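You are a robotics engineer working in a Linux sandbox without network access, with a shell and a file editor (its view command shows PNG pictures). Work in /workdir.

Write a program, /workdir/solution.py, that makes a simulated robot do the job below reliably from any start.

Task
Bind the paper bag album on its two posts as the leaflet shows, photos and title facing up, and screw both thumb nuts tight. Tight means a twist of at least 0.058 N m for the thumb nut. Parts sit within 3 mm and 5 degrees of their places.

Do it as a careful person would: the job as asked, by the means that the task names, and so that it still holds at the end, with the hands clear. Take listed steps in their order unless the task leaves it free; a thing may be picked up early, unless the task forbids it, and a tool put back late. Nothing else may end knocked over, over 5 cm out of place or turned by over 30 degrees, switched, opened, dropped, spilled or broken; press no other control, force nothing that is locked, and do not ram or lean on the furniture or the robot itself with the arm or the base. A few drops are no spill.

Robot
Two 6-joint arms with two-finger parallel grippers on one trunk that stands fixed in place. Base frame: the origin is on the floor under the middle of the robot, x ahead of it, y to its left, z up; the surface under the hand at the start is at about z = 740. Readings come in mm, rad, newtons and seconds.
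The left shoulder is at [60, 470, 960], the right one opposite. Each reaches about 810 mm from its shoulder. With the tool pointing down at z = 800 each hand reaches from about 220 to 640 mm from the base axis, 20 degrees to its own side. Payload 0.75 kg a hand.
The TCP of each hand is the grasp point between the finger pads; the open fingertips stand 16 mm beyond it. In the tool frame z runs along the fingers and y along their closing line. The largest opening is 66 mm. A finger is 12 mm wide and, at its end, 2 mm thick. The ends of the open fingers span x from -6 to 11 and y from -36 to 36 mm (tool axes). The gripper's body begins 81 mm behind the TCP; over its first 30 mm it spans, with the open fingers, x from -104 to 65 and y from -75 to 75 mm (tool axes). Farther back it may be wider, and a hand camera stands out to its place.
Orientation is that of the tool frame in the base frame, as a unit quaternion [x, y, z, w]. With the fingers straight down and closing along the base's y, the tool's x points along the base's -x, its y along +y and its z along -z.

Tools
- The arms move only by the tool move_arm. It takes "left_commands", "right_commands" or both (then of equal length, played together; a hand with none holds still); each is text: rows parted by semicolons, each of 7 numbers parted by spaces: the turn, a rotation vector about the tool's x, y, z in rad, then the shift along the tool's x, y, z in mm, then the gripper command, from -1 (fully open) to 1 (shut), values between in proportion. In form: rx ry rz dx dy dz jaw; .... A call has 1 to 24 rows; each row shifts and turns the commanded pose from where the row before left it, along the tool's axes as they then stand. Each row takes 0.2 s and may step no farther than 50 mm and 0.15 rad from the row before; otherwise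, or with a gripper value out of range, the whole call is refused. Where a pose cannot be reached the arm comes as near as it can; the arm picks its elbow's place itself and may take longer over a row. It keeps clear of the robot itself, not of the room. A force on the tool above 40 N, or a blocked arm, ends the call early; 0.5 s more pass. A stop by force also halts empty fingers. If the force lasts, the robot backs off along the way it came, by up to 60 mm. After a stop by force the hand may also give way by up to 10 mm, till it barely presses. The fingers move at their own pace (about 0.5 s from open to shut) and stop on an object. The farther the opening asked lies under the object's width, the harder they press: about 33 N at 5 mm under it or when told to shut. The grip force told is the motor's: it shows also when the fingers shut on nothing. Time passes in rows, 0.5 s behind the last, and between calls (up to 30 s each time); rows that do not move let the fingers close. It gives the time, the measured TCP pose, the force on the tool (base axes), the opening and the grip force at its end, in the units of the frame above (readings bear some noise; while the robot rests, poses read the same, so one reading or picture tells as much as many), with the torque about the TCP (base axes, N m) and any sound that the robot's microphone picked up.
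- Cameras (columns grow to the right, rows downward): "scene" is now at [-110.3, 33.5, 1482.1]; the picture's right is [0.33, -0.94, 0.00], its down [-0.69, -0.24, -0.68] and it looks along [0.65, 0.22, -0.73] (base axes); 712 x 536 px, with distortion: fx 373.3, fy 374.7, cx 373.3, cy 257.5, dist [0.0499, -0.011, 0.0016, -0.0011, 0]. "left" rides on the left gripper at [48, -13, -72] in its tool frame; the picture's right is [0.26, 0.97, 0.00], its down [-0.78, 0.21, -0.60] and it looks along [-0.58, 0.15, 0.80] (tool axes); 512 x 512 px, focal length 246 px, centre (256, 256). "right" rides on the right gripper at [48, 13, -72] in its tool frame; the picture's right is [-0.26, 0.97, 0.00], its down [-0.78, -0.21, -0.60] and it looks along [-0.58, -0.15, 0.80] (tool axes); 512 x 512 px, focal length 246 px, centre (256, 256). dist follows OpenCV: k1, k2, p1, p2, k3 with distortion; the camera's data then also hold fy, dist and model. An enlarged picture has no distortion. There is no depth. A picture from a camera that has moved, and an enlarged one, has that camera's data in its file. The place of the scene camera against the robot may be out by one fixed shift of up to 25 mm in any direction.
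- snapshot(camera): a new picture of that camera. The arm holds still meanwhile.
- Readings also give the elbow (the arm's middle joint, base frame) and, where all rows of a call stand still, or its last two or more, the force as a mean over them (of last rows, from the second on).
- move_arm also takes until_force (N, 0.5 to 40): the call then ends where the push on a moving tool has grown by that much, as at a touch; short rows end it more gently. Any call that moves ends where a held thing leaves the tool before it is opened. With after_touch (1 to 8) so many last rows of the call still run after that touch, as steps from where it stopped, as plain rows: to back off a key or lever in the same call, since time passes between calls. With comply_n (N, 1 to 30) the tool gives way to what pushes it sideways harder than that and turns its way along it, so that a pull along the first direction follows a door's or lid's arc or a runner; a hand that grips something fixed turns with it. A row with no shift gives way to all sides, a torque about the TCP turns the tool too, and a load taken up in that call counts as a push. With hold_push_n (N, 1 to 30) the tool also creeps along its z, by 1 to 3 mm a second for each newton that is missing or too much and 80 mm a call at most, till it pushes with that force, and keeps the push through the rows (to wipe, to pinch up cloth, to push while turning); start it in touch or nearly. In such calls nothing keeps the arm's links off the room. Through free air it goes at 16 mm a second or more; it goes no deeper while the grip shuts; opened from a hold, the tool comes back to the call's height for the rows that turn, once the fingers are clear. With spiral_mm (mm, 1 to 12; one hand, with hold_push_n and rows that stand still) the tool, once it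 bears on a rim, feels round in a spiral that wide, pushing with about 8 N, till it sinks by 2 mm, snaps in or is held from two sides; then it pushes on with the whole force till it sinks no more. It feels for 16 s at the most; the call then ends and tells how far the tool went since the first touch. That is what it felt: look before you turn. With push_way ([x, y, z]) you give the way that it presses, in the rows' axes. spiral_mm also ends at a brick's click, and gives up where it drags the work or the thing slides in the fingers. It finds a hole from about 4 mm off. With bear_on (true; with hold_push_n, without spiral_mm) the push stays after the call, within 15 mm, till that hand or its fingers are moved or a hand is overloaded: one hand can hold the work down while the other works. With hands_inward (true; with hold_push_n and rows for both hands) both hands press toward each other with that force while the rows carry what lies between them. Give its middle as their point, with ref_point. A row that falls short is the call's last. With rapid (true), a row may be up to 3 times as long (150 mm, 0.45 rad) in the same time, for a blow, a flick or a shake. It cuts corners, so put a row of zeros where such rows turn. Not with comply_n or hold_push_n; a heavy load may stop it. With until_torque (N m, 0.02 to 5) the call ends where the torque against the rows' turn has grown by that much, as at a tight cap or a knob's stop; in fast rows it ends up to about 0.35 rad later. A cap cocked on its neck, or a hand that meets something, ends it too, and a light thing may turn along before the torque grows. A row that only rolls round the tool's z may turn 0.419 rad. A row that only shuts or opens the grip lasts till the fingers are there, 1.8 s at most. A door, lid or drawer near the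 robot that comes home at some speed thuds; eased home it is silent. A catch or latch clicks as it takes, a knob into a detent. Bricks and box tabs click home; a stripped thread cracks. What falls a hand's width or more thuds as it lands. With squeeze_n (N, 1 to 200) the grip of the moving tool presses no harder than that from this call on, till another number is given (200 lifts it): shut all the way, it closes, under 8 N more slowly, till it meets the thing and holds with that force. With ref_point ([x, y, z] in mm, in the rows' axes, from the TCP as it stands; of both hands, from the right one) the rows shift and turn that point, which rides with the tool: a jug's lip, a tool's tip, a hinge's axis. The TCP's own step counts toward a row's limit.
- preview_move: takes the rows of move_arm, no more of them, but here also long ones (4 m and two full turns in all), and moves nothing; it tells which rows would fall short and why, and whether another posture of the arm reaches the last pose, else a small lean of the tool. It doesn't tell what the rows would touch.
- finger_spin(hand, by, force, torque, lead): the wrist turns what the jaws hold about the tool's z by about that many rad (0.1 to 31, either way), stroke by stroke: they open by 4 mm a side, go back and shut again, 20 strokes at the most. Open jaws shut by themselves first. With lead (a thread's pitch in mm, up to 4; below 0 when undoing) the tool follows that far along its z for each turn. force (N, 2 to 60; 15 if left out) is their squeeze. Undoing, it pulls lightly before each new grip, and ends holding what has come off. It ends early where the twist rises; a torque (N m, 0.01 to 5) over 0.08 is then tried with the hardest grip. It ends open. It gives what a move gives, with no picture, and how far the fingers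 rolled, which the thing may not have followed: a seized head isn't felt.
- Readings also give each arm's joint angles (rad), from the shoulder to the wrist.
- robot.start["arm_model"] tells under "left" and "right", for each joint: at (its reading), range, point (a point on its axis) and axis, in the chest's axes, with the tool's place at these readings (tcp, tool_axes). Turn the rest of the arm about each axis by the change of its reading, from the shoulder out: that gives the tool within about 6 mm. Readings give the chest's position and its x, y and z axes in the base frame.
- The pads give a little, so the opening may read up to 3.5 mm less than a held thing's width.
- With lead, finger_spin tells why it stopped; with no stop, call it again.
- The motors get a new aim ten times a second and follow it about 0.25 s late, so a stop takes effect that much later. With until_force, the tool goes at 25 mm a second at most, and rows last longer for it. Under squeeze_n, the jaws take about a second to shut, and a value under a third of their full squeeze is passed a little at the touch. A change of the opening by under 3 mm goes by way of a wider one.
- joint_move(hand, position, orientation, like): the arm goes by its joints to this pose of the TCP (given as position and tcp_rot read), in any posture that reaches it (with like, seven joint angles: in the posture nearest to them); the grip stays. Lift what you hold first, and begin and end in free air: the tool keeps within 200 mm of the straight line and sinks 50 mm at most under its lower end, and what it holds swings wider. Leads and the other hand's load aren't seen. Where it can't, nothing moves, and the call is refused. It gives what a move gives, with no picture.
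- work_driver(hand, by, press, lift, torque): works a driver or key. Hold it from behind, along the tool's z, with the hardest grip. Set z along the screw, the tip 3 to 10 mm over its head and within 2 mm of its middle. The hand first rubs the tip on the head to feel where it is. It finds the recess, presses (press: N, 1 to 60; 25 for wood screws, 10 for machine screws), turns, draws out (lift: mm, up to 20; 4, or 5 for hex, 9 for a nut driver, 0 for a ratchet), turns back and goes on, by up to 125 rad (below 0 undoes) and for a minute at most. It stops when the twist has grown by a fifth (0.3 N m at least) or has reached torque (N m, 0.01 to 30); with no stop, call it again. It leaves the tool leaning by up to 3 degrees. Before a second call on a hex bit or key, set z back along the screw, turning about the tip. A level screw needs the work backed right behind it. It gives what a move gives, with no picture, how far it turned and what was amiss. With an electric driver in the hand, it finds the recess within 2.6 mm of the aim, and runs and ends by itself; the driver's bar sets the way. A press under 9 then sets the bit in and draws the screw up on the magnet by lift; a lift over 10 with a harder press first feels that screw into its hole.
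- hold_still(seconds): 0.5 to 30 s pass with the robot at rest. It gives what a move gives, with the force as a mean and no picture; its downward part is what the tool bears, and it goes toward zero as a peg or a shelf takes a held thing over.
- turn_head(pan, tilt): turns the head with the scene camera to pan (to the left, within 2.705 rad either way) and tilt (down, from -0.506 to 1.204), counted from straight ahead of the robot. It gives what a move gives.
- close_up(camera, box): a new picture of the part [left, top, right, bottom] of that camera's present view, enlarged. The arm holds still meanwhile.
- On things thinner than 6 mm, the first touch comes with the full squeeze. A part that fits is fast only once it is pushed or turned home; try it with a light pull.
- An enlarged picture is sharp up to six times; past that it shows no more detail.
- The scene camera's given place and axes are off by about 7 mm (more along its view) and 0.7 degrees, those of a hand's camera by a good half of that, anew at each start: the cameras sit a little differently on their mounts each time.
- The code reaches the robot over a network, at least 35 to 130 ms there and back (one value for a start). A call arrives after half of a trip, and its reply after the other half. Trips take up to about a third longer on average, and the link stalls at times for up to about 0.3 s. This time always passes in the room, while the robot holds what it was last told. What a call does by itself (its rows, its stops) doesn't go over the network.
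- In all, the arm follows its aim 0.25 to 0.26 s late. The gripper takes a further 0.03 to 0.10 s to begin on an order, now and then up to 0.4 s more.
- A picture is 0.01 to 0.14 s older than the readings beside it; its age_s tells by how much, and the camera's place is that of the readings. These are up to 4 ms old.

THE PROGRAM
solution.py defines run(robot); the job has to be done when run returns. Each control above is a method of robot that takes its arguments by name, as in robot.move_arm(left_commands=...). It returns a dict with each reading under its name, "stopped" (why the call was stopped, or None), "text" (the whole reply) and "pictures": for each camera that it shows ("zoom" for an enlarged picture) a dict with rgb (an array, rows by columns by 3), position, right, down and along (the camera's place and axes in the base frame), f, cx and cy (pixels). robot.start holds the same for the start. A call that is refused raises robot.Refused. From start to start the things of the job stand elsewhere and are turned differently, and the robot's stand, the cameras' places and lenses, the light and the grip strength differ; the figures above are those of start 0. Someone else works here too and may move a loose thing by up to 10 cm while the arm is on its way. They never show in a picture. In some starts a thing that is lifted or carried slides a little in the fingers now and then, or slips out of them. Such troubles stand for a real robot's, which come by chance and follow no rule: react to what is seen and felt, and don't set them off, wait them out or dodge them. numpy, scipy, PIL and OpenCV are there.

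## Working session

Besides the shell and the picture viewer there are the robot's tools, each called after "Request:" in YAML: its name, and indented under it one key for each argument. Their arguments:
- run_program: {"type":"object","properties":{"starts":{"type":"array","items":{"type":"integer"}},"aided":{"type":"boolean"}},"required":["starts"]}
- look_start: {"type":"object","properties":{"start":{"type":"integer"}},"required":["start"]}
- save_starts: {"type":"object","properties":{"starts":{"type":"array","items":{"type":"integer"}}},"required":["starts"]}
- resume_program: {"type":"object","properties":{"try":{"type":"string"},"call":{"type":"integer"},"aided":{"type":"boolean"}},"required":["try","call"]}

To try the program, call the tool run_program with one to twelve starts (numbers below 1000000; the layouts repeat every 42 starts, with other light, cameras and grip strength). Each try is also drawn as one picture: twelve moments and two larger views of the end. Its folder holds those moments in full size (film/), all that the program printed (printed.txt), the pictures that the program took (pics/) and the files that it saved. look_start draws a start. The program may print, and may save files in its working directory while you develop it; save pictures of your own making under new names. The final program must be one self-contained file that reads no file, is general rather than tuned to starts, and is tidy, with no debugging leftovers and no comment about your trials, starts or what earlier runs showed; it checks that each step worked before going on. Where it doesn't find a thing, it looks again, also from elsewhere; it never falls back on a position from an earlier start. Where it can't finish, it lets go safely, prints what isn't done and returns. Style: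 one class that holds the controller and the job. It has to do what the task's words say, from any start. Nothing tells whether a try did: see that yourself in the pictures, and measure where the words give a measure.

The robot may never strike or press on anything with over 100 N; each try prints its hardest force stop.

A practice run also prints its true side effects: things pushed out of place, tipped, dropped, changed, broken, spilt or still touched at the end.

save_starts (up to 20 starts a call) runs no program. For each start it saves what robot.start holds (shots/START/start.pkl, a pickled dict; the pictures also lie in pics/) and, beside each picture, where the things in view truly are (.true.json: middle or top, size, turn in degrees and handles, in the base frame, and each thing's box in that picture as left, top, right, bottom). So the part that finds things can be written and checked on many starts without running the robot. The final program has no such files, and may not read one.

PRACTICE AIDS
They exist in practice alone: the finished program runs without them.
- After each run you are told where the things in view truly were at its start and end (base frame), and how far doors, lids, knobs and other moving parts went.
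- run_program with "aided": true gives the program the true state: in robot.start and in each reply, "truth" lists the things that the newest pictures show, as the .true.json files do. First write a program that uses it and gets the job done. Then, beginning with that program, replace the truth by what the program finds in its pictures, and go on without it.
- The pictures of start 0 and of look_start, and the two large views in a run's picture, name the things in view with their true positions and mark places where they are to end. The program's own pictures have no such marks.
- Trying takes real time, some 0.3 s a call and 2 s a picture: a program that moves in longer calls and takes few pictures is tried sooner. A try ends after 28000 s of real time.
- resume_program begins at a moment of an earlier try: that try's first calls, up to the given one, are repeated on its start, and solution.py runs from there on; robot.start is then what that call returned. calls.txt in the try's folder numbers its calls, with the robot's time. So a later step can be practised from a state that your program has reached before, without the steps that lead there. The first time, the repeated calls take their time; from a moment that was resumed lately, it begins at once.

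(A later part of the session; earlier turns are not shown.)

```bash
cd /workdir; cat src/40_match* src/50_grip*
```

```text
HOLE, SPAN, POST, TIPS = 3.13, 70.0, 2.5, 850.0
# A nut's radius at some heights over its middle.
NUT_SHAPE = ((-6.5, 8.8), (4.0, 8.8), (5.3, 6.0), (6.2, 3.0), (6.5, 0.1))
#FUNC
def ring(middle, radius, axes=np.eye(3), count=24):
    """Points and tangents round a circle."""
    angle = np.arange(count) * 2 * np.pi / count
    out = np.stack([np.cos(angle), np.sin(angle), 0 * angle], 1) @ axes.T
    return np.stack([middle + radius * out, np.cross(axes[:, 2], out)], 1)


def stroke(start, end, count):
    """Points and tangents along a straight edge."""
    return np.stack([np.linspace(start, end, count), [unit(np.subtract(end, start))] * count], 1)


def holes(thing):
    """The middles of the two holes in the upper face of a sheet or a strip."""
    return thing.middle[..., None, :] + np.array([[-SPAN / 2, 0, 2], [SPAN / 2, 0, 2]]) @ np.swapaxes(thing.axes, -1, -2)
class Part:
    # ------------------------------------------------------ matching outlines

    @staticmethod
    def edges(view, blur=1.2):
        """For each pixel, how clearly an edge runs through it and which way it faces."""
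        if not hasattr(view, 'edges'):
            logs = np.log(cv2.GaussianBlur(view.rgb.astype(np.float32), (0, 0), blur) + 25)
            dx, dy = cv2.Sobel(logs, -1, 1, 0) / 8, cv2.Sobel(logs, -1, 0, 1) / 8
            xx, xy, yy = (dx * dx).sum(-1), (dx * dy).sum(-1), (dy * dy).sum(-1)
            size = np.sqrt(xx + yy) + 1e-6
            clear = size / (size + 3 * np.median(size) + 0.01) * size / cv2.dilate(size, np.ones((3, 3), np.uint8))
            view.edges = np.dstack([xx - yy, 2 * xy]) * (clear / size ** 2)[..., None]
        return view.edges

    def match(self, view, outline, reach):
        """How well an outline fits the picture when shifted by up to so many pixels each way."""
        edges = np.pad(self.edges(view), ((2 * reach + 1,) * 2,) * 2 + ((0, 0),))
        pixels = project(view, outline[:, 0])
        along = project(view, outline[:, 0] + 0.1 * outline[:, 1]) - pixels
        facing = 2 * np.arctan2(along[:, 0], -along[:, 1])
        score, size = np.zeros((2 * reach + 1,) * 2, np.float32), np.array(view.rgb.shape[1::-1])
        for (u, v), angle in zip(np.round(np.clip(pixels, -reach - 1, size + reach)).astype(int) + reach + 1, facing):
            patch = edges[v:v + 2 * reach + 1, u:u + 2 * reach + 1]
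            score += np.maximum(patch[..., 0] * np.cos(angle) + patch[..., 1] * np.sin(angle), 0)
        return cv2.GaussianBlur(score / len(outline), (0, 0), 0.8)

    def sightings(self, view, outline, middle, reach, count=6):
        """The pixels where an outline's middle may be, within so many mm, and how well each fits."""
        reach = int(reach * view.f / ((middle - view.p) @ view.R[:, 2])) + 2
        score = self.match(view, outline, reach)
        peak = score >= cv2.dilate(score, np.ones((5, 5), np.uint8))
        peak[[0, -1]] = peak[:, [0, -1]] = False
        v, u = np.nonzero(peak)
        best = np.argsort(-score[v, u])[:count]
        v, u = v[best], u[best]
        top = score[v, u]
        fine = [0.5 * (low - high) / np.minimum(low + high - 2 * top, -1e-6)
                for low, high in ((score[v, u - 1], score[v, u + 1]), (score[v - 1, u], score[v + 1, u]))]
        return project(view, middle) + np.c_[u + fine[0], v + fine[1]] - reach, top

    @staticmethod
    def post_outline(view, tip, length):
        toward = unit((view.p - tip) * [1, 1, 0] + 1e-6)
        side = POST * np.cross(Z, toward)
        rim = ring(tip - Z, POST, count=20)
        slope = norm((view.p - tip)[:2]) / (view.p - tip)[2]
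        count = int(np.clip(slope * min(length, 14) * 2, 1, 14))
        parts = [ring(tip, 1.45, count=10), rim[((rim[:, 0] - tip) @ toward < 0.3) | (slope < 0.25)]]
        return np.vstack(parts + [stroke(tip + out - 1.5 * Z, tip + out - min(length, 14) * Z, count)
                                  for out in (side, -side)])

    def see_posts(self, view, reach=3.0):
        """The tips of both posts as this picture shows them, and how well they fit."""
        found = []
        for tip in self.posts:
            pixels, fit = self.sightings(view, self.post_outline(view, tip, TIPS - self.top), tip, reach)
            found.append((at_height(view, pixels, TIPS), fit))
        (first, fit_first), (second, fit_second) = found
        apart = second - first[:, None]
        fit = (fit_first[:, None] + fit_second) / 2 * np.exp(-((norm(apart) - SPAN) / 1.2) ** 2 - (apart[..., 1] / 4) ** 2)
        i, j = np.unravel_index(fit.argmax(), fit.shape)
        return np.array([first[i], second[j]]), fit[i, j]

    def see_holes(self, view, thing, pivot, spread, reach):
        """The pose of a sheet or strip by its two holes, and how well they fit.

        The spread tells how far it may be shifted along its own axes and turned about them at the pivot.
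        """
        def moved(change):
            axes = thing.axes @ turn(change[..., 3:])
            middle = pivot + change[..., :3] @ thing.axes.T + axes @ ((thing.middle - pivot) @ thing.axes)
            return changed(thing, middle=middle, axes=axes)

        def slopes(change):
            pixels = project(view, holes(moved(change + np.vstack([np.zeros(6), np.diag(spread) * 1e-3])))).reshape(7, 4)
            return pixels[0], (pixels[1:] - pixels[0]).T / 1e-3

        (first, fit_first), (second, fit_second) = [self.sightings(view, ring(hole, HOLE, thing.axes), hole, reach)
                                                    for hole in holes(thing)]
        i, j = lattice(range(len(first)), range(len(second))).astype(int).T
        if not len(i):
            return thing, 0.0
        seen, change = np.c_[first[i], second[j]], np.zeros(6)
        noise = (0.2 * view.f / norm(thing.middle - view.p)) ** 2 * np.eye(4)
        pixels, slope = slopes(change)
        odd = (np.linalg.solve(slope @ slope.T + 4 * noise, (seen - pixels).T).T * (seen - pixels)).sum(1)
        fit = np.sqrt(fit_first[i] * fit_second[j]) * np.exp(-odd / 60)
        for _ in range(3):
            miss = seen[fit.argmax()] - pixels + slope @ (change / spread)
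            change = spread * (slope.T @ np.linalg.solve(slope @ slope.T + noise, miss))
            pixels, slope = slopes(change)
        return moved(change), fit.max()

    @staticmethod
    def outline_of(view, thing):
        """The edges that a strip or a nut shows to a camera."""
        if thing.kind == 'strip':
            a, b, c, d = thing.middle + (STRIP * [[-1, -1, 1], [1, -1, 1], [1, 1, 1], [-1, 1, 1]]) @ thing.axes.T
            return np.vstack([stroke(a, b, 22)[1:-1], stroke(b, c, 7)[1:-1], stroke(c, d, 22)[1:-1], stroke(d, a, 7)[1:-1]]
                             + [ring(hole, HOLE, thing.axes, 12) for hole in holes(thing)])
        skin = np.vstack([ring(thing.middle + z * thing.axes[:, 2], r, thing.axes, 40)[:, 0] for z, r in NUT_SHAPE])
        hull = skin[cv2.convexHull(project(view, skin).astype(np.float32), returnPoints=False)[:, 0]]
        hull = np.vstack([hull, hull[:1]])
        length = np.r_[0, np.cumsum(norm(np.diff(project(view, hull), axis=0)))]
        marks = np.linspace(0, length[-1], 48, endpoint=False)
        points = np.stack([np.interp(marks, length, column) for column in hull.T], 1)
        along = np.diff(hull, axis=0)[np.searchsorted(length, marks, 'right') - 1]
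        return np.stack([points, unit(along)], 1)

    def visible(self, view, points, without=()):
        """Which points the camera has a free view of."""
        lines = points[:, None] + np.arange(4, 160, 4)[:, None] * unit(view.p - points)[:, None]
        free = in_view(view, points, 3) & (distances(lines, self.obstacles(without)) > 0).all(1)
        if view.arm is not None:
            arm = self.left if view.arm == 'left' else self.right
            free &= self.unhidden(arm, project(self.eye(arm), points), self.width(arm)) > 2
        return free

    def support(self, view, points, tangents):
        """How clearly edges run through these points in these directions."""
        pixels = project(view, points)
        along = project(view, points + 0.1 * tangents) - pixels
        facing = 2 * np.arctan2(along[..., 0], -along[..., 1])
        edges = cv2.remap(self.edges(view), pixels.reshape(-1, pixels.shape[-2], 2).astype(np.float32), None,
                          cv2.INTER_LINEAR).reshape(pixels.shape)
        return np.maximum(edges[..., 0] * np.cos(facing) + edges[..., 1] * np.sin(facing), 0)

    def see_loose(self, view, thing, reach, swing, without=()):
        """Shifts and turns a lying strip or nut till it fits the picture; gives the fit and the share in view."""
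        grain = norm(thing.middle - view.p) / view.f
        for step in (max(reach / 14, grain), grain / 3):
            outline = self.outline_of(view, thing)
            seen = self.visible(view, outline[:, 0], without)
            if seen.sum() < 10:
                return thing, 0.0, 0.0
            shifts = np.linspace(-reach, reach, 2 * int(reach / step) + 3)
            swings = np.linspace(-swing, swing, 2 * int(swing * 40 / step) + 1) * (swing * 40 >= step)
            moves = lattice(shifts, shifts, swings)
            turned = about(Z, moves[:, 2]).transpose(0, 2, 1)
            points = (outline[seen, 0] - thing.middle) @ turned + (thing.middle + moves * [1, 1, 0])[:, None]
            fit = self.support(view, points, outline[seen, 1] @ turned).mean(1)
            best = (fit * (1 - 0.03 * norm(moves[:, :2]) / reach)).argmax()
            thing = changed(thing, middle=thing.middle + moves[best] * [1, 1, 0], axes=turned[best].T @ thing.axes)
            reach, swing = 1.5 * step, min(swing, 1.5 * step / 40)
        return thing, fit[best], seen.mean()

    def fix_fingers(self, arm):
        """Corrects the camera's seat by where it sees the open fingertips."""
        tcp, axes = self.pose(arm)
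        corners = np.array([[10.3, 10.75, 0], [6.8, 3.75, 16], [6.8, 0, 16], [-1.2, 0, 16], [-5.2, 0.25, 0]])
        corners = (corners + OPENING / 2 * Y) * np.array([[[1, -1, 1]], [[1, 1, 1]]])
        tips = corners[:, 2:4].mean(1)
        view = self.zoom(arm, tcp + tips @ axes.T, 16)
        view = changed(view, p=(view.p - tcp) @ axes, R=axes.T @ view.R)
        found = [self.sightings(view, np.vstack([stroke(a, b, 14), stroke(c, d, 10), stroke(d, e, 14)]), tip, 13, 1)
                 for (a, b, c, d, e), tip in zip(corners, tips)]
        if min(fit[0] for _, fit in found) < 0.4:
            return False
        seen, state, doubt = np.ravel([pixels for pixels, _ in found]), arm.state, arm.doubt
        for _ in range(3):
            pixels = np.array([project(changed(view, p=arm.camera.p + near[SEAT], R=turn(near[SEAT_TURN]) @ arm.camera.R),
                                       tips).ravel() for near in arm.state + np.vstack([np.zeros(26), 1e-5 * np.eye(26)])])
            slope = (pixels[1:] - pixels[0]).T / 1e-5
            miss = seen - pixels[0] + slope @ (arm.state - state)
            arm.state, arm.doubt = state, doubt
            if miss @ np.linalg.solve(slope @ doubt @ slope.T + 2 * np.eye(4), miss) > 25:
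                return False
            self.update(arm, slope, miss, np.eye(4) / 0.5)
        return True
# Half sizes. A strip's and a nut's own frame lies in its middle, z up, a strip's x along it.
STRIP, NUT = np.array([55.0, 8.0, 2.0]), np.array([9.0, 9.0, 6.5])
#FUNC
def part(kind, middle, axes=np.eye(3)):
    return SimpleNamespace(kind=kind, middle=np.array(middle, float), axes=axes)


def bounds(thing):
    """An upright box round a strip or a nut."""
    if thing.kind == 'nut':
        return box(thing.middle, [9, 9, 9 - 2.5 * thing.axes[2, 2] ** 8])
    return box(thing.middle, STRIP + 55 * abs(thing.axes[2, 0]) * Z, np.arctan2(thing.axes[1, 0], thing.axes[0, 0]))
class Part:
    # -------------------------------------------------------- choosing a grip

    @staticmethod
    def grips(kind):
        """Ways to hold a strip or a nut: its middle and axes in the tool's frame, how awkward each is,
        and how much more so for setting it on the posts, when the camera has to see it well."""
        pad = np.array([3.5, 0, 16])
        if kind == 'strip':
            tilt, skew, along = lattice(np.radians([-48, -40, -32, -24, -16, -8, 0, 8, 16, 24, 30, 35, 39]),
                                        [-0.6, -0.3, 0, 0.3, 0.6], np.arange(-48, 49, 12)).T
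            axes = about(Y, -tilt) @ about(X, np.pi) @ about(Z, skew)
            up = axes[..., 2]
            middle = pad - (3.5 * abs(up[:, :1]) - 2) * up - along[:, None] * axes[..., 0]
            awkward = abs(tilt) * 2 + abs(skew) * 25 + (along / 30) ** 2
            blind = np.where((tilt > -0.45) & (abs(along) < 40) & (skew == 0), abs(tilt - 0.35) * 5, np.inf)
            return SimpleNamespace(middle=middle, axes=axes, awkward=awkward, blind=blind, opening=23 + 12 * abs(skew))
        tilts = [-135, -130, -55, -45, -37, -30, -20, -10, 0, 10, 20, 25, 30, 35, 39, 130, 140, 150, 165, 180, -165, -150]
        tilt, aside = lattice(np.radians(tilts), [-2.5, 0, 2.5]).T
        return SimpleNamespace(middle=pad - 3.5 * Z + aside[:, None] * X, axes=about(Y, -tilt) @ about(X, np.pi),
                               awkward=abs(tilt) + abs(aside), opening=np.full(len(tilt), 25.0),
                               blind=np.where(abs(tilt) < 0.85, abs(tilt - 0.6) * 3, np.inf))

    def reach_cost(self, arm, tcp, axes, opening, without=()):
        """How awkward these tool poses are, with the way down to them; infinite where they can't be had."""
        shape, tcp, axes = tcp.shape[:-1], tcp.reshape(-1, 3), axes.reshape(-1, 3, 3)
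        low, high = self.solve(arm, tcp + 1.5 * Z, axes), self.solve(arm, tcp + 35 * Z, axes)
        margin = np.minimum(np.minimum(low, high) - JOINT_LOW, JOINT_HIGH - np.maximum(low, high))
        cost = (np.maximum(1 - margin / [0.3, 0.3, 0.6, 0.4, 0.3, 0.4], 0) ** 2).sum(1) * 8
        good = np.nonzero((margin > [0.1, 0.05, 0.1, 0.1, 0.1, 0.1]).all(1))[0]
        for q, room in ((low, 0), (high, 3)):
            good = good[self.clearance(arm, q[good], opening, without, mate_at=PARKED) > room]
        return np.where(np.isin(np.arange(len(cost)), good), cost, np.inf).reshape(shape)

    def ways_to_hold(self, thing, grips, without):
        """For each arm and grip, the cost of holding a thing that lies so, and the best of its like poses."""
        first, count = thing.axes, 2 if thing.kind == 'strip' else 36
        if thing.kind == 'nut' and abs(first[2, 2]) < 0.97:
            first, count = frame(first[:, 2], np.cross(Z, first[:, 2])), 2
        alike = first @ about(Z, np.arange(count) * 2 * np.pi / count)
        tool = alike @ grips.axes.transpose(0, 2, 1)[:, None]
        tcp = thing.middle - apply(tool, grips.middle[:, None])
        cost = np.full((2, *tcp.shape[:2]), np.inf)
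        for opening in np.unique(grips.opening):
            some = grips.opening == opening
            cost[:, some] = [self.reach_cost(arm, tcp[some], tool[some], opening, without) for arm in self.arms]
        return cost.min(-1), alike[cost.argmin(-1)]

    def resting_places(self, kind, without):
        """Poses on the free mat in which a thing may be put down to be gripped anew."""
        spots = lattice(np.arange(-130, 131, 20), np.arange(-130, 311, 20), [MAT + 2])
        others = self.obstacles(['board', 'table', *without])
        room = distances(spots, others)
        chosen = []
        for spot in spots[np.argsort(-room)][:(room > 30).sum()]:
            if all(norm(spot - other) > 75 for other in chosen):
                chosen.append(spot)
        for x, y, _ in chosen:
            for yaw in np.arange(8) * np.pi / 8:
                if kind == 'strip':
                    thing = part(kind, [x, y, MAT + STRIP[2]], about(Z, yaw))
                    line = thing.middle + np.linspace(-55, 55, 12)[:, None] * thing.axes[:, 0]
                    if distances(line, others).min() > 20 and (abs(line[:, :2]) < BOARD).all():
                        yield thing
                else:
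                    yield part(kind, [x, y, MAT + NUT[0]], about(Z, 2 * yaw) @ about(Y, np.pi / 2))
            if kind == 'nut':
                yield part(kind, [x, y, MAT + NUT[2]])

    def plan_carry(self, name, goal, halts=2):
        """The first leg of the best way to bring a loose thing to a goal pose, with halts to change the grip."""
        thing = self.loose[name]
        grips = self.grips(thing.kind)
        take, taken = self.ways_to_hold(thing, grips, [name])
        give, given = self.ways_to_hold(goal, grips, [name, 'post0', 'post1'])
        take, give = take + grips.awkward, give + grips.blind
        stops, total, which = [(goal, give, given)], take + give, np.zeros(take.shape, int)
        if total.min() > 10 and halts:
            some = np.unique([np.argsort(cost, axis=1)[:, :10] for cost in (take, give + grips.awkward)])
            some = np.arange(take.shape[1]) if halts > 1 and thing.kind == 'nut' and thing.axes[2, 2] < 0.9 else some
            grips = SimpleNamespace(**{key: values[some] for key, values in vars(grips).items()})
            take, taken, stops = take[:, some], taken[:, some], [(goal, give[:, some], given[:, some])]
            stops += [(place, *self.ways_to_hold(place, grips, [name])) for place in self.resting_places(thing.kind, [name])]
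            hold = np.array([cost for _, cost, _ in stops])
            rest = np.r_[0, np.full(len(stops) - 1, np.inf)]
            for _ in range(halts):
                rest[1:] = 7 + (hold[1:] + grips.awkward + (hold + rest[:, None, None]).min(0)).min((1, 2))
            total, which = take + (hold + rest[:, None, None]).min(0), (hold + rest[:, None, None]).argmin(0)
        side, grip = np.unravel_index(total.argmin(), total.shape)
        place, _, placed = stops[which[side, grip]]
        return SimpleNamespace(cost=total.min(), name=name, arm=self.arms[side], opening=grips.opening[grip],
                               held=part(thing.kind, grips.middle[grip], grips.axes[grip]), final=place is goal,
                               taken=changed(thing, axes=taken[side, grip]), placed=changed(place, axes=placed[side, grip]))
```

```bash
cd /workdir; cat src/60_hold* src/70_sheets* src/75_loose*; cat solution.py; cat dev/devbot.py dev/mock.py dev/dry.py dev/ov.py dev/show.py dev/sv.py dev/feas.py
```

```text
PAD = np.array([3.5, 0.0, 12.0])
# How far a held part may be from where it is thought to be: along its own axes, then about them.
SLACK = {'sheet': np.array([3, 3, 0.8, 0.025, 0.025, 0.1]), 'strip': np.array([4, 0.5, 0.8, 0.04, 0.07, 0.02])}
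#FUNC
def tool_for(thing, held):
    """The tool's pose that gives a held thing this pose."""
    axes = thing.axes @ held.axes.T
    return thing.middle - axes @ held.middle, axes


def corners(kind):
    """Points on a part's outline, in its own frame."""
    if kind == 'sheet':
        return lattice(np.linspace(-58, 58, 7), np.linspace(-115, 11, 7), [-3, 3])
    return lattice(np.linspace(-55, 55, 8), [-8, 8], [-2]) if kind == 'strip' else lattice([-7, 7], [-7, 7], [-6, 6])
class Part:
    # ------------------------------------------------------------ held things

    def carried(self, arm):
        """The pose of what the hand holds."""
        tcp, axes = self.pose(arm)
        return part(arm.held.kind, tcp + axes @ arm.held.middle, axes @ arm.held.axes)

    def attach(self, arm, thing):
        """Notes that the hand holds a thing that has this pose now."""
        tcp, axes = self.pose(arm)
        arm.held = part(thing.kind, (thing.middle - tcp) @ axes, axes.T @ thing.axes)
        arm.load = arm.held.middle + corners(thing.kind) @ arm.held.axes.T

    def width(self, arm):
        return self.now[arm.name + '_grip_width']

    def fix_load(self, arm, eye, reach):
        """Finds how the held sheet or strip lies in the fingers, by the camera of the given arm."""
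        thing, (tcp, axes) = self.carried(arm), self.pose(arm)
        view = self.zoom(eye, holes(thing), reach + 5)
        thing, fit = self.see_holes(view, thing, tcp + axes @ PAD, SLACK[thing.kind], reach)
        if fit > 0.3:
            self.attach(arm, thing)
        return fit > 0.3

    def seat(self, kind, z, tilt=0.0):
        """The pose of a sheet or a strip with its holes round the posts."""
        along = self.posts[1] - self.posts[0]
        return part(kind, [*self.posts.mean(0)[:2], z], about(Z, np.arctan2(along[1], along[0])) @ about(X, -tilt))

    def align(self, arm, goal, **limits):
        return self.settle(arm, goal.middle, goal.axes @ arm.held.axes.T, arm.held.middle, **limits)

    def lower(self, arm, z):
        """Lowers the held part's middle to a height by the shoulder."""
        return self.sink(arm, arm.held.middle, self.carried(arm).middle[2] - z)
#FUNC
class Part:
    # ------------------------------------------------------- pages and cover

    def plan_sheet(self, slot):
        """A sheet as it stands in the rack, and how the right hand holds it best: by its free corner."""
        arm, cover = self.right, slot == 4
        sheet = part('sheet', [SLOTS[slot], RACK, 770 if cover else 767], np.stack([Y, -Z, -X], 1))
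        slant, side = lattice(np.radians(np.arange(35, 81, 5)), [1, -1]).T
        axes = frame(np.outer(np.sin(slant), Y) - np.outer(np.cos(slant), Z), np.outer(side, X))
        tcp = sheet.middle + [0, -45 if cover else -42, 103 if cover else 100] + 0 * axes[..., 2]
        grips = [part('sheet', (sheet.middle - p) @ R, R.T @ sheet.axes) for p, R in zip(tcp, axes)]
        seat = self.seat('sheet', TIPS - 4, 0.12)
        over, turned = map(np.array, zip(*[tool_for(seat, grip) for grip in grips]))
        cost = (self.reach_cost(arm, tcp, axes, 28, ['sheet%d' % slot]) + self.reach_cost(arm, over, turned, 12, ['stack'])
                + self.reach_cost(arm, over - 45 * turned[..., 2], turned, 12) + 3 * abs(slant - 1.05) - side)
        return sheet, grips[cost.argmin()]

    def watch_posts(self):
        """Sets the left camera over the posts and measures them."""
        for distance, leeway in ((175, 0.3), (210, 0.8)):
            posture = self.viewpoint(self.left, self.posts, distance, unit(Z + 0.25 * Y), leeway, ('post0', 'post1'))
            if posture is not None:
                self.travel(self.left, posture)
                self.look(self.left)
                if self.fix_posts(self.left):
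                    return
        raise Trouble('the posts were not seen')

    def fix_posts(self, eye):
        posts, fit = self.see_posts(self.zoom(eye, self.posts, 14), 4)
        if fit > 0.25:
            self.posts = posts
        return fit > 0.25

    def draw_sheet(self, slot, sheet, grip):
        """Takes a sheet out of the rack."""
        arm = self.right
        tcp, axes = tool_for(sheet, grip)
        self.set_jaws(arm, 30, 1)
        self.travel(arm, self.solve(arm, tcp - 50 * axes[:, 2], axes))
        self.look(arm)
        self.glide(arm, tcp, axes, pace=0.5)
        self.settle(arm, tcp, axes, np.zeros(3), 1.2, (-2, 2), tries=2)
        if not 0.8 < self.set_jaws(arm, 0, 1, squeeze_n=200) < 11:
            raise Trouble('no sheet was gripped')
        del self.things['sheet%d' % slot]
        self.attach(arm, sheet)
        self.glide(arm, tcp + 30 * Z, axes, pace=0.3)
        self.glide(arm, tcp + (50 if slot == 4 else 140) * Z, axes, pace=0.7)

    def thread(self, arm, eye, tilt):
        """Brings the holes of the held part over the posts and onto them."""
        kind = arm.held.kind
        for attempt in range(5):
            goal = self.seat(kind, TIPS + 1, tilt)
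            self.align(arm, goal, within=2.5, above=(5, 12), tries=3)
            if not self.fix_load(arm, eye, 8):
                raise Trouble('the holes were not seen')
            self.align(arm, goal, within=0.7, above=(2.5, 11))
            self.lower(arm, TIPS - 2)
            self.glide(arm, *tool_for(self.seat(kind, TIPS - 5, tilt), arm.held), pace=0.1, learn=False)
            if self.fix_load(arm, eye, 8):
                miss = holes(self.carried(arm)) - self.posts
                if (norm(miss[:, :2]) < 3.5).all() and (miss[:, 2] < 1).all():
                    return
            self.glide(arm, *tool_for(self.seat(kind, TIPS + 8, tilt), arm.held), pace=0.2, learn=False)
        raise Trouble('the holes did not go onto the posts')

    def bind_sheet(self, slot):
        arm, tilt = self.right, 0.15 if slot == 4 else 0.1
        sheet, grip = self.plan_sheet(slot)
        self.park(self.left)
        self.draw_sheet(slot, sheet, grip)
        tcp, axes = tool_for(self.seat('sheet', TIPS + 30, tilt), arm.held)
        self.travel(arm, self.solve(arm, tcp - 14 * Y, axes))
        self.watch_posts()
        if not self.fix_load(arm, self.left, 25):
            raise Trouble('the holes were not seen')
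        self.thread(arm, self.left, tilt)
        self.set_jaws(arm, 14, 1)
        arm.held = arm.load = None
        tcp, axes = self.pose(arm)
        self.glide(arm, tcp - 45 * axes[:, 2], axes, pace=0.4)
        self.top += 4
        self.things['stack'] = block((-18, 98), (-64, 64), self.top + 3)
#FUNC
class Part:
    # -------------------------------------------------------- strips and nuts

    def approach(self, plan):
        """Brings the open hand over a loose thing and looks whether it still lies there."""
        arm = plan.arm
        self.park(self.other(arm))
        self.set_jaws(arm, plan.opening, 1)
        tcp, axes = tool_for(plan.taken, plan.held)
        self.travel(arm, self.solve(arm, tcp + 35 * Z, axes))
        self.look(arm)
        view = self.zoom(arm, self.outline_of(self.eye(arm), plan.taken)[:, 0], 10)
        plan.taken, fit, share = self.see_loose(view, plan.taken, 5, 0.06 * (plan.held.kind == 'strip'), [plan.name])
        return fit > 0.3 or share < 0.15

    def take(self, plan):
        """Grips a loose thing and lifts it."""
        arm, thing, point = plan.arm, plan.taken, plan.held.middle
        tcp, axes = tool_for(thing, plan.held)
        self.glide(arm, tcp + 16 * Z, axes, pace=0.4)
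        self.settle(arm, thing.middle + 16 * Z, axes, point, 1.5, (-4, 4), tries=2)
        self.glide(arm, tcp + 2 * Z, axes, pace=0.2)
        self.settle(arm, thing.middle, axes, point, 1.5, (0, 6), (0.04, 0.04, 0.03), tries=2)
        self.sink(arm, point, self.slopes(arm, point)[1][2] - thing.middle[2] + (thing.kind == 'strip'))
        width = self.set_jaws(arm, 0, 1, squeeze_n=14)
        self.attach(arm, thing)
        arm.held.middle[1] = point[1]
        del self.loose[plan.name]
        self.glide(arm, tcp + 35 * Z, axes, pace=0.4)
        return 12 < width < 22

    def release(self, arm, width):
        """Opens the fingers and lifts them clear."""
        self.set_jaws(arm, width, 1)
        arm.held = arm.load = None
        self.glide(arm, self.pose(arm)[0] + (35 if self.pose(arm)[0][2] < 800 else max(890 - self.pose(arm)[0][2], 25)) * Z, pace=0.5)

    def bind_strip(self):
        names = [name for name, thing in self.loose.items() if thing.kind == 'strip']
        plan = min((self.plan_carry(name, self.seat('strip', TIPS - 4), 0) for name in names), key=lambda plan: plan.cost)
        arm = plan.arm
        if not (self.approach(plan) and self.take(plan)):
            raise Trouble('no strip was gripped')
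        if plan.placed.axes[0, 0] < 0:
            self.attach(arm, changed(self.carried(arm), axes=self.carried(arm).axes @ about(Z, np.pi)))
        self.travel(arm, self.solve(arm, *tool_for(self.seat('strip', TIPS + 16), arm.held)))
        self.look(arm)
        self.thread(arm, arm, 0)
        self.glide(arm, *tool_for(self.seat('strip', min(self.top + 8, TIPS - 6)), arm.held), pace=0.25, learn=False)
        self.release(arm, 24)
        self.top += 4
import sys; sys.path.insert(0,'/workdir/dev')
from devbot import *
def run(robot):
    b=Dev(robot); b.aided_origin(); b.furnish(b.B); L,R=b.arms
    for a in b.arms: b.take_up(a)
    b.park(R); b.park(L); b.scene_zoom([0,0,758],330); b.aided_survey(); b.say(b.loose.keys())
    b.calibrate(L); b.park(L); b.calibrate(R)
    b.check('cal')
    try:
      for slot in (3,0,2,1,4):
        b.say('SHEET',slot); b.bind_sheet(slot)
        b.zoom(L,b.posts,25); b.fix_posts(L); b.check('sheet%d'%slot)
        if slot<4: b.say('STRIP'); b.bind_strip(); b.scene_zoom([30,0,830],90); b.show_true('strip'); b.check('strip%d'%slot)
      b.scene_zoom([30,0,830],90); b.show_true('')
    finally: b.save()
import sys,pickle,os,time
from core import *
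from PIL import Image
np.set_printoptions(precision=2,suppress=True,linewidth=200)
D=np.radians
class Dev(AlbumBinder):
    def __init__(s,robot,resume=None):
        s.n=0; s.log=[]; s.truth=robot.start.get('truth'); s.out=open('out.txt','w',buffering=1)
        if resume:
            s.__dict__.update(pickle.load(open(resume,'rb'))); s.robot=robot
            if 'left_position' in robot.start: s.now=robot.start
        else: super().__init__(robot)
    def say(s,*a): print(s.n,*a,file=s.out)
    def call(s,control,**k):
        r=super().call(control,**k); s.n+=1
        if r.get('truth'): s.truth=r['truth']
        s.log.append((s.n,control,k,{a:b for a,b in r.items() if a!='pictures'},[(a.aim,a.state) for a in s.arms]))
        if r['stopped'] or 'reach' in r['text']: s.say('STOP',r['stopped'],r['text'][:200].replace('\n',' | '))
        return r
    def keep(s,view,name):
        pickle.dump(view,open('v%04d_%s.pkl'%(s.n,name),'wb')); return view
    def look(s,arm,*a,**k):
        s.surprise=-1; p0=s.pose(arm)[0]; v=super().look(arm,*a,**k); s.say('look',arm.name,v.fixed,'%.1f'%s.surprise,s.pose(arm)[0]-p0)
        v.q=s.joints(arm); v.tool=s.pose(arm); return s.keep(v,arm.name)
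    def zoom(s,arm,*a,**k):
        v=super().zoom(arm,*a,**k); v.tool=s.pose(arm); return s.keep(v,arm.name+'z')
    def check(s,name):
        pickle.dump({k:v for k,v in s.__dict__.items() if k not in('robot','out','log')},open('ck_%s.pkl'%name,'wb')); s.say('CHECK',name); s.save()
    def save(s): pickle.dump(s.log,open('log.pkl','wb'))
    def true(s,name):
        return [dict(t,at=np.array(t['centre'])-s.B) for t in s.truth if name in t['name']]
    def aided_origin(s):
        B=[t for t in s.truth if 'board' in t['name']][0]['centre']; s.B=np.array([B[0],B[1],0.])
        for a in s.arms: a.state[ORIGIN]=s.B-[1.5,0,0]; a.doubt[16,16]=a.doubt[17,17]=4
    def jump(s,arm,p,R,**k):
        q=s.solve(arm,np.array(p,float),R)
        if (q<JOINT_LOW).any() or (q>JOINT_HIGH).any(): s.say('LIMIT',p,q); return False
        return s.follow(arm,np.linspace(s.joints(arm),q,40)[1:],**k)
    def count_squares(s,v): return True
    def state(s,arm,tag=''):
        p,R=s.pose(arm); n=arm.name
        s.say(tag,n,'t',s.now['t'],p,'z',R[:,2],'w',s.now[n+'_grip_width'],s.now[n+'_gripper_force'],'F',s.now[n+'_ft_force'])
    def scene_zoom(s,P,mm,name='scene'):
        c=s.view_of(s.robot.start['pictures']['scene']) if not hasattr(s,'scam') else s.scam
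        s.scam=c
        u=project(c,np.array(P)+s.B); h=mm*c.f/norm(np.array(P)+s.B-c.p)
        v=s.view_of(s.call('close_up',camera='scene',box=[int(u[0]-h*1.33),int(u[1]-h),int(u[0]+h*1.33),int(u[1]+h)])['pictures']['zoom'])
        v.p=v.p-s.B; return s.keep(v,name)
    def why(s,arm,q,opening=None,without=()):
        keep=s.things,s.loose; th={**s.things,**{k:bounds(t) for k,t in s.loose.items()}}; out={}
        s.things={}; s.loose={}; base=out['mate']=s.clearance(arm,q,opening).min()
        for k in th:
            if k in without: continue
            s.things={k:th[k]}; c=s.clearance(arm,q,opening).min()
            if c<min(base,25): out[k]=c
        s.things,s.loose=keep
        return {k:round(float(v),1) for k,v in out.items()}
    def true_loose(s):
        out=[]
        for t in s.true('strip'): out.append(part('strip',np.r_[t['at'][:2],np.mean(t['foot_top_z'])],about(Z,D(t['yaw']+90))))
        for t in s.true('nut'): out.append(part('nut',np.r_[t['at'][:2],np.mean(t['foot_top_z'])+(0.2 if t['tilt']==90 else 0)],about(Z,D(t['yaw']))@about(Y,D(t['tilt']))))
        return [o for o in out if o.middle[2]<800]
    def aided_survey(s):
        s.loose={'%s%d'%(t.kind,i):t for i,t in enumerate(s.true_loose())}
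    def see_holes(s,view,thing,*a):
        t,fit=super().see_holes(view,thing,*a); s.say('  holes fit %.2f'%fit,'moved',(holes(t)-holes(thing)).ravel(),'rel',(holes(t)-s.posts).ravel()); return t,fit
    def see_posts(s,*a,**k):
        p,fit=super().see_posts(*a,**k); s.say('  posts fit %.2f'%fit,p[:,:2].ravel()); return p,fit
    def settle(s,*a,**k):
        n=s.n; e=super().settle(*a,**k); s.say('  settle %.2f in %d'%(e,s.n-n)); return e
    def set_jaws(s,arm,w,*a,**k):
        t=s.now['t']; r=super().set_jaws(arm,w,*a,**k); s.say('  jaws',w,'->',r,s.now[arm.name+'_gripper_force'],'dt %.1f'%(s.now['t']-t)); return r
    def show_true(s,name):
        s.say('  TRUE',[(t['at'].tolist(),t['yaw'],t['tilt'],t['foot_top_z']) for t in s.true(name) if abs(t['at'][0]-40)<70 and abs(t['at'][1])<90 and t['at'][2]>790])
    def see_loose(s,view,thing,*a,**k):
        t,fit,share=super().see_loose(view,thing,*a,**k); s.say('  loose fit %.2f share %.2f'%(fit,share),t.middle,'moved',t.middle-thing.middle,'%.1f'%np.degrees(turn_of(t.axes@thing.axes.T)[2])); return t,fit,share
"""Kinematics-only stand-in for the robot."""
import pickle,json,glob,numpy as np,os
from core import *
def truth_of(n):
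    out=[]
    for f in sorted(glob.glob(f'/workdir/shots/{n}/pics/*.true.json')):
        for t in json.load(open(f))['things']:
            if not any(t['name']==o['name'] and t['centre']==o['centre'] for o in out): out.append(t)
    return out
class Mock:
    def __init__(s,n):
        s.start=pickle.load(open(f'/workdir/shots/{n}/start.pkl','rb')); s.start['truth']=truth_of(n); s.r={k:v for k,v in s.start.items() if k not in('pictures','arm_model')}; s.r['text']=''; s.b=None
    def put(s,a,q):
        s.r=dict(s.r); s.r[a.name+'_joint angles']=np.insert(q,2,0); s.r[a.name+'_position']=s.b.chain(a,q)[2]
def mocked(cls):
    class M(cls):
        def __init__(s,robot,*a,**k): robot.b=s; super().__init__(robot,*a,**k); [s.take_up(x) for x in s.arms]
        def take_up(s,arm): arm.aim=s.joints(arm)
        def lag(s,arm,q,way): return np.zeros(6)
        def send(s,arm,aims,jaws=None,**k):
            arm.aim=aims[-1]; arm.jaw=arm.jaw if jaws is None else jaws[-1]; s.robot.put(arm,aims[-1]); s.robot.r['t']+=0.2*len(aims)+0.5; s.now=s.robot.r; s.n+=1; return True
        def look(s,arm,*a,**k): return None
        def zoom(s,*a,**k): return None
        def fix_fingers(s,a): return True
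        def fix_posts(s,*a): return True
        def see_loose(s,v,t,*a): return t,1,1
        def fix_load(s,*a): return True
        def set_jaws(s,arm,w,*a,**k): arm.jaw=1-2*w/OPENING; return w or (15 if arm is s.left else 6)
        def settle(s,arm,goal,axes,point,within=0,above=(0,0),*a,**k): s.glide(arm,goal+np.mean(above)*Z-axes@point,axes); return 0
        def scene_zoom(s,*a,**k): return None
        def check(s,*a): pass
        def say(s,*a): print(s.n,*a)
    return M
import sys,os; sys.path.insert(0,'/workdir/dev'); sys.path.insert(0,'/workdir'); os.chdir('/tmp')
from mock import *
import solution
solution.Dev=mocked(solution.Dev)
for n in sys.argv[1:]: solution.run(Mock(int(n)))
import sys,pickle,glob; sys.path.insert(0,'/workdir/dev')
from core import *
from show import *
def V(run,n):
    return pickle.load(open(glob.glob('/workdir/runs/%s*/v%04d_*.pkl'%(run,n))[0],'rb'))
def big(v,k):
    return changed(v,rgb=cv2.resize(v.rgb,None,fx=k,fy=k,interpolation=cv2.INTER_CUBIC),f=v.f*k,c=(v.c+.5)*k-.5)
def seg(v,a,b,col=(255,0,255)):
    P=np.linspace(a,b,12); P=P[in_view(v,P,-200)]
    if len(P)>1: cv2.polylines(v.rgb,[np.round(project(v,P)*16).astype(np.int32)],False,col,1,cv2.LINE_AA,4)
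def dbox(v,x,y,z,col=(255,0,255)):
    C=lattice(x,y,z)
    for i in range(8):
        for k in (1,2,4):
            if not i&k: seg(v,C[i],C[i|k],col)
def dots(v,P,col=(255,0,255),r=1):
    for u in project(v,np.reshape(P,(-1,3))):
        if abs(u).max()<5000: cv2.circle(v.rgb,tuple(int(a) for a in np.round(u*16)),r*16,col,-1,cv2.LINE_AA,4)
import sys,pickle,numpy as np,cv2
from PIL import Image
def tile(ims,cols,out='/tmp/m.png',scale=1):
    H=max(i.shape[0] for i in ims); W=max(i.shape[1] for i in ims)
    rows=(len(ims)+cols-1)//cols; o=np.zeros((H*rows,W*cols,3),np.uint8)
    for k,i in enumerate(ims):
        if i.ndim==2: i=np.dstack([i]*3)
        o[k//cols*H:k//cols*H+i.shape[0],k%cols*W:k%cols*W+i.shape[1]]=i
    if scale!=1: o=cv2.resize(o,None,fx=scale,fy=scale,interpolation=cv2.INTER_AREA if scale<1 else cv2.INTER_CUBIC)
    Image.fromarray(o).save(out)
def label(im,t):
    im=np.ascontiguousarray(im).copy(); cv2.putText(im,str(t),(4,16),0,0.55,(0,255,255),1,cv2.LINE_AA); return im
if __name__=='__main__':
    L=pickle.load(open(f'/workdir/runs/{sys.argv[1]}/log.pkl','rb'))
    idx=[int(a) for a in sys.argv[4:]] or [i for i,l in enumerate(L) if i and l[2].get('pictures')]
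    tile([label(list(L[i][2]['pictures'].values())[0]['rgb'],i) for i in idx],int(sys.argv[2]),scale=float(sys.argv[3]))
import sys,glob,pickle
sys.path.insert(0,'/workdir/dev')
from show import *
run=glob.glob('/workdir/runs/%s*'%sys.argv[1])[0]
fs=[f for a in sys.argv[4:] for f in sorted(glob.glob(run+'/v%s*.pkl'%(a.zfill(4) if a.isdigit() else a)))]
tile([label(pickle.load(open(f,'rb')).rgb,f.split('/')[-1][1:-4]) for f in fs],int(sys.argv[2]),scale=float(sys.argv[3]))
import sys,os,time; sys.path.insert(0,'/workdir/dev'); os.chdir('/tmp')
from mock import *
from devbot import *
for n in (map(int,sys.argv[1:]) if sys.argv[1:] else range(42)):
    t0=time.time(); b=mocked(Dev)(Mock(n)); b.aided_origin(); b.furnish(b.B); b.aided_survey(); out=[]
    for step,slot in enumerate((3,0,2,1,4,None)):
        if slot is not None: del b.things['sheet%d'%slot]; b.top=min(811+8*step,843); b.things['stack']=block((-18,98),(-64,64),b.top)
        kind='strip' if step<4 else 'nut'
        goal=part('strip',[40,52,846]) if step<4 else part('nut',[75 if step==4 else 5,52,853])
        names=[k for k,t in b.loose.items() if t.kind==kind]
        if not names: continue
        P={k:b.plan_carry(k,goal,0) for k in names}
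        if min(p.cost for p in P.values())>10: P={k:b.plan_carry(k,goal) for k in names}
        k=min(P,key=lambda k:P[k].cost); p=P[k]; t=b.loose.pop(k)
        out.append('%s%s%.0f/%d%s'%(t.kind[0],p.arm.name[0].upper(),min(p.cost,99),round(np.degrees(np.arctan2(p.held.axes[0,2],-p.held.axes[2,2]))),'' if p.final else '*')+(str(t.middle.astype(int))+str(round(np.degrees(np.arctan2(t.axes[1,0],t.axes[0,0])))) if p.cost>15 else ''))
    print(n,b.B[:2].astype(int),*out,'%.0fs'%(time.time()-t0))
```

Request:
run_program:
  starts: [0,4,8]
  aided: true

```text
start 0: the program crashed; ended at 384 s after 266 calls; force stops 0; side effects: bind front is still touched; bind front does not stay where it was left; picture: runs/023_start0/film.png
truly, at the start (base frame, mm): paper bag page middle [521.0, -55.0, 819.0], turned -180.0 degrees; spacer strip middle [541.0, 306.0, 760.0], turned -132.0 degrees; paper bag page middle [347.0, -55.0, 819.0], turned -180.0 degrees; spacer strip middle [349.0, 260.0, 760.0], turned -75.0 degrees; paper bag page middle [463.0, -55.0, 819.0], turned -180.0 degrees; spacer strip middle [400.0, 401.0, 760.0], turned -74.0 degrees; paper bag page middle [405.0, -55.0, 819.0], turned -180.0 degrees; spacer strip middle [520.0, 486.0, 770.0], turned -90.0 degrees; floral front cover middle [582.0, -55.0, 822.0], turned -22.0 degrees; thumb nut middle [527.0, 52.0, 765.0], turned -136.0 degrees; thumb nut middle [388.0, 97.0, 765.0], turned 17.0 degrees; post-bound back cover middle [505.0, 180.0, 826.0], turned -90.0 degrees; binding project board middle [465.0, 180.0, 774.0], turned -90.0 degrees
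truly, at the end (base frame, mm): paper bag page middle [505.0, 181.0, 810.0], turned -90.0 degrees; spacer strip middle [506.0, 232.0, 836.0], turned -90.0 degrees; paper bag page middle [506.0, 181.0, 818.0], turned -90.0 degrees; paper bag page middle [504.0, 180.0, 826.0], turned -91.0 degrees; paper bag page middle [504.0, 181.0, 834.0], turned -91.0 degrees; floral front cover middle [497.0, 182.0, 877.0], turned -81.0 degrees; thumb nut middle [388.0, 97.0, 765.0], turned 17.0 degrees; post-bound back cover middle [505.0, 181.0, 826.0], turned -90.0 degrees; binding project board middle [465.0, 180.0, 774.0], turned -90.0 degrees; album binding leaflet middle [792.0, 123.0, 873.0], turned -90.0 degrees
Traceback (most recent call last):
  File "solution.py", line 11, in run
    b.say('SHEET',slot); b.bind_sheet(slot)
                         ~~~~~~~~~~~~^^^^^^
  File "/workdir/dev/core.py", line 1166, in bind_sheet
    self.watch_posts()
    ~~~~~~~~~~~~~~~~^^
  File "/workdir/dev/core.py", line 1117, in watch_posts
    raise Trouble('the posts were not seen')
RuntimeError: the posts were not seen

start 4: the program crashed; ended at 89 s after 57 calls; force stops 0; side effects: none; picture: runs/023_start4/film.png
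truly, at the start (base frame, mm): paper bag page middle [521.0, -255.0, 819.0], turned -180.0 degrees; spacer strip middle [388.0, -90.0, 760.0], turned -8.0 degrees; paper bag page middle [347.0, -255.0, 819.0], turned -180.0 degrees; spacer strip middle [319.0, 176.0, 760.0], turned 6.0 degrees; paper bag page middle [463.0, -255.0, 819.0], turned -180.0 degrees; spacer strip middle [377.0, 296.0, 760.0], turned 131.0 degrees; paper bag page middle [405.0, -255.0, 819.0], turned -180.0 degrees; spacer strip middle [395.0, 59.0, 760.0], turned -11.0 degrees; floral front cover middle [582.0, -255.0, 822.0], turned -20.0 degrees; thumb nut middle [457.0, -116.0, 765.0], turned -87.0 degrees; thumb nut middle [501.0, 294.0, 765.0], turned 92.0 degrees; post-bound back cover middle [505.0, -20.0, 826.0], turned -90.0 degrees; binding project board middle [465.0, -20.0, 774.0], turned -90.0 degrees
truly, at the end (base frame, mm): paper bag page middle [504.0, -20.0, 810.0], turned -90.0 degrees; spacer strip middle [388.0, -90.0, 760.0], turned -8.0 degrees; paper bag page middle [347.0, -255.0, 819.0], turned -180.0 degrees; spacer strip middle [356.0, 121.0, 760.0], turned 6.0 degrees; paper bag page middle [462.0, -255.0, 819.0], turned -180.0 degrees; spacer strip middle [377.0, 296.0, 760.0], turned 131.0 degrees; paper bag page middle [404.0, -255.0, 819.0], turned -180.0 degrees; spacer strip middle [395.0, 59.0, 760.0], turned -11.0 degrees; floral front cover middle [582.0, -255.0, 822.0], turned -19.0 degrees; thumb nut middle [457.0, -116.0, 765.0], turned -87.0 degrees; thumb nut middle [501.0, 294.0, 765.0], turned 92.0 degrees; binding project board middle [465.0, -20.0, 774.0], turned -90.0 degrees; post-bound back cover middle [505.0, -20.0, 826.0],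 turned -90.0 degrees
Traceback (most recent call last):
  File "solution.py", line 13, in run
    if slot<4: b.say('STRIP'); b.bind_strip(); b.scene_zoom([30,0,830],90); b.show_true('strip'); b.check('strip%d'%slot)
                               ~~~~~~~~~~~~^^
  File "/workdir/dev/core.py", line 1218, in bind_strip
    raise Trouble('no strip was gripped')
RuntimeError: no strip was gripped

start 8: the program ran to its end; ended at 387 s after 251 calls; force stops 0; side effects: none; picture: runs/023_start8/film.png
truly, at the start (base frame, mm): paper bag page middle [521.0, -155.0, 819.0], turned -180.0 degrees; spacer strip middle [373.0, 37.0, 760.0], turned -138.0 degrees; paper bag page middle [347.0, -155.0, 819.0], turned -180.0 degrees; spacer strip middle [430.0, 252.0, 760.0], turned -175.0 degrees; paper bag page middle [463.0, -155.0, 819.0], turned -180.0 degrees; spacer strip middle [325.0, 191.0, 760.0], turned -28.0 degrees; paper bag page middle [405.0, -155.0, 819.0], turned -180.0 degrees; spacer strip middle [580.0, 225.0, 760.0], turned 161.0 degrees; floral front cover middle [582.0, -155.0, 822.0], turned -18.0 degrees; thumb nut middle [466.0, -9.0, 765.0], turned 21.0 degrees; thumb nut middle [616.0, 403.0, 765.0], turned 107.0 degrees; post-bound back cover middle [505.0, 80.0, 826.0], turned -90.0 degrees; binding project board middle [465.0, 80.0, 774.0], turned -90.0 degrees
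truly, at the end (base frame, mm): paper bag page middle [506.0, 80.0, 810.0], turned -89.0 degrees; spacer strip middle [505.0, 133.0, 828.0], turned 90.0 degrees; paper bag page middle [505.0, 79.0, 818.0], turned -90.0 degrees; spacer strip middle [506.0, 132.0, 812.0], turned -89.0 degrees; paper bag page middle [505.0, 80.0, 826.0], turned -91.0 degrees; spacer strip middle [505.0, 132.0, 820.0], turned -90.0 degrees; paper bag page middle [503.0, 80.0, 834.0], turned -91.0 degrees; spacer strip middle [505.0, 131.0, 836.0], turned -90.0 degrees; floral front cover middle [504.0, 80.0, 839.0], turned -91.0 degrees; thumb nut middle [466.0, -9.0, 765.0], turned 21.0 degrees; thumb nut middle [616.0, 403.0, 765.0], turned 107.0 degrees; post-bound back cover middle [505.0, 80.0, 826.0], turned -90.0 degrees; binding project board middle [465.0, 80.0, 774.0], turned -90.0 degrees; album binding leaflet middle [772.0, 21.0, 873.0], turned -94.0 degrees
```

```bash
cd /workdir; ls runs | tail -3; cut -c1-190 runs/025_start8/out.txt | grep -v jaws | head -150
```

```text
023_start0
023_start4
023_start8cut: runs/025_start8/out.txt: No such file or directory
```

```bash
cd /workdir; tail -12 runs/023_start0/out.txt | cut -c1-200; ls runs/023_start0/v* | tail -6; tail -5 runs/024_start4/out.txt
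```

```text
245   jaws 24 -> 24.2 0.1 dt 0.9
247   TRUE [([41.0, 52.0, 836.0], -90.0, 0, [833.0, 838.0]), ([40.0, 52.0, 812.0], 90.0, 0, [810.0, 814.0]), ([40.0, 52.0, 820.0], 89.0, 0, [818.0, 822.0]), ([40.0, 52.0, 828.0], 89.0, 0, [825.0, 830.
247 CHECK strip1
247 SHEET 4
250   jaws 30 -> 29.6 0.1 dt 1.0
252 look right True 7.4 [0.39 0.46 1.09]
254   settle 0.53 in 1
255   jaws 0 -> 2.3 32.7 dt 1.0
262 look left True 0.3 [-0.15 -0.07 -0.35]
263   posts fit 0.06 [ 4.33 56.5  73.73 56.87]
265 look left True 2.3 [0.09 0.02 0.25]
266   posts fit 0.06 [ 3.28 54.85 73.33 55.42]
runs/023_start0/v0247_scene.pkl
runs/023_start0/v0252_right.pkl
runs/023_start0/v0262_left.pkl
runs/023_start0/v0263_leftz.pkl
runs/023_start0/v0265_left.pkl
runs/023_start0/v0266_leftz.pkltail: cannot open 'runs/024_start4/out.txt' for reading: No such file or directory
```

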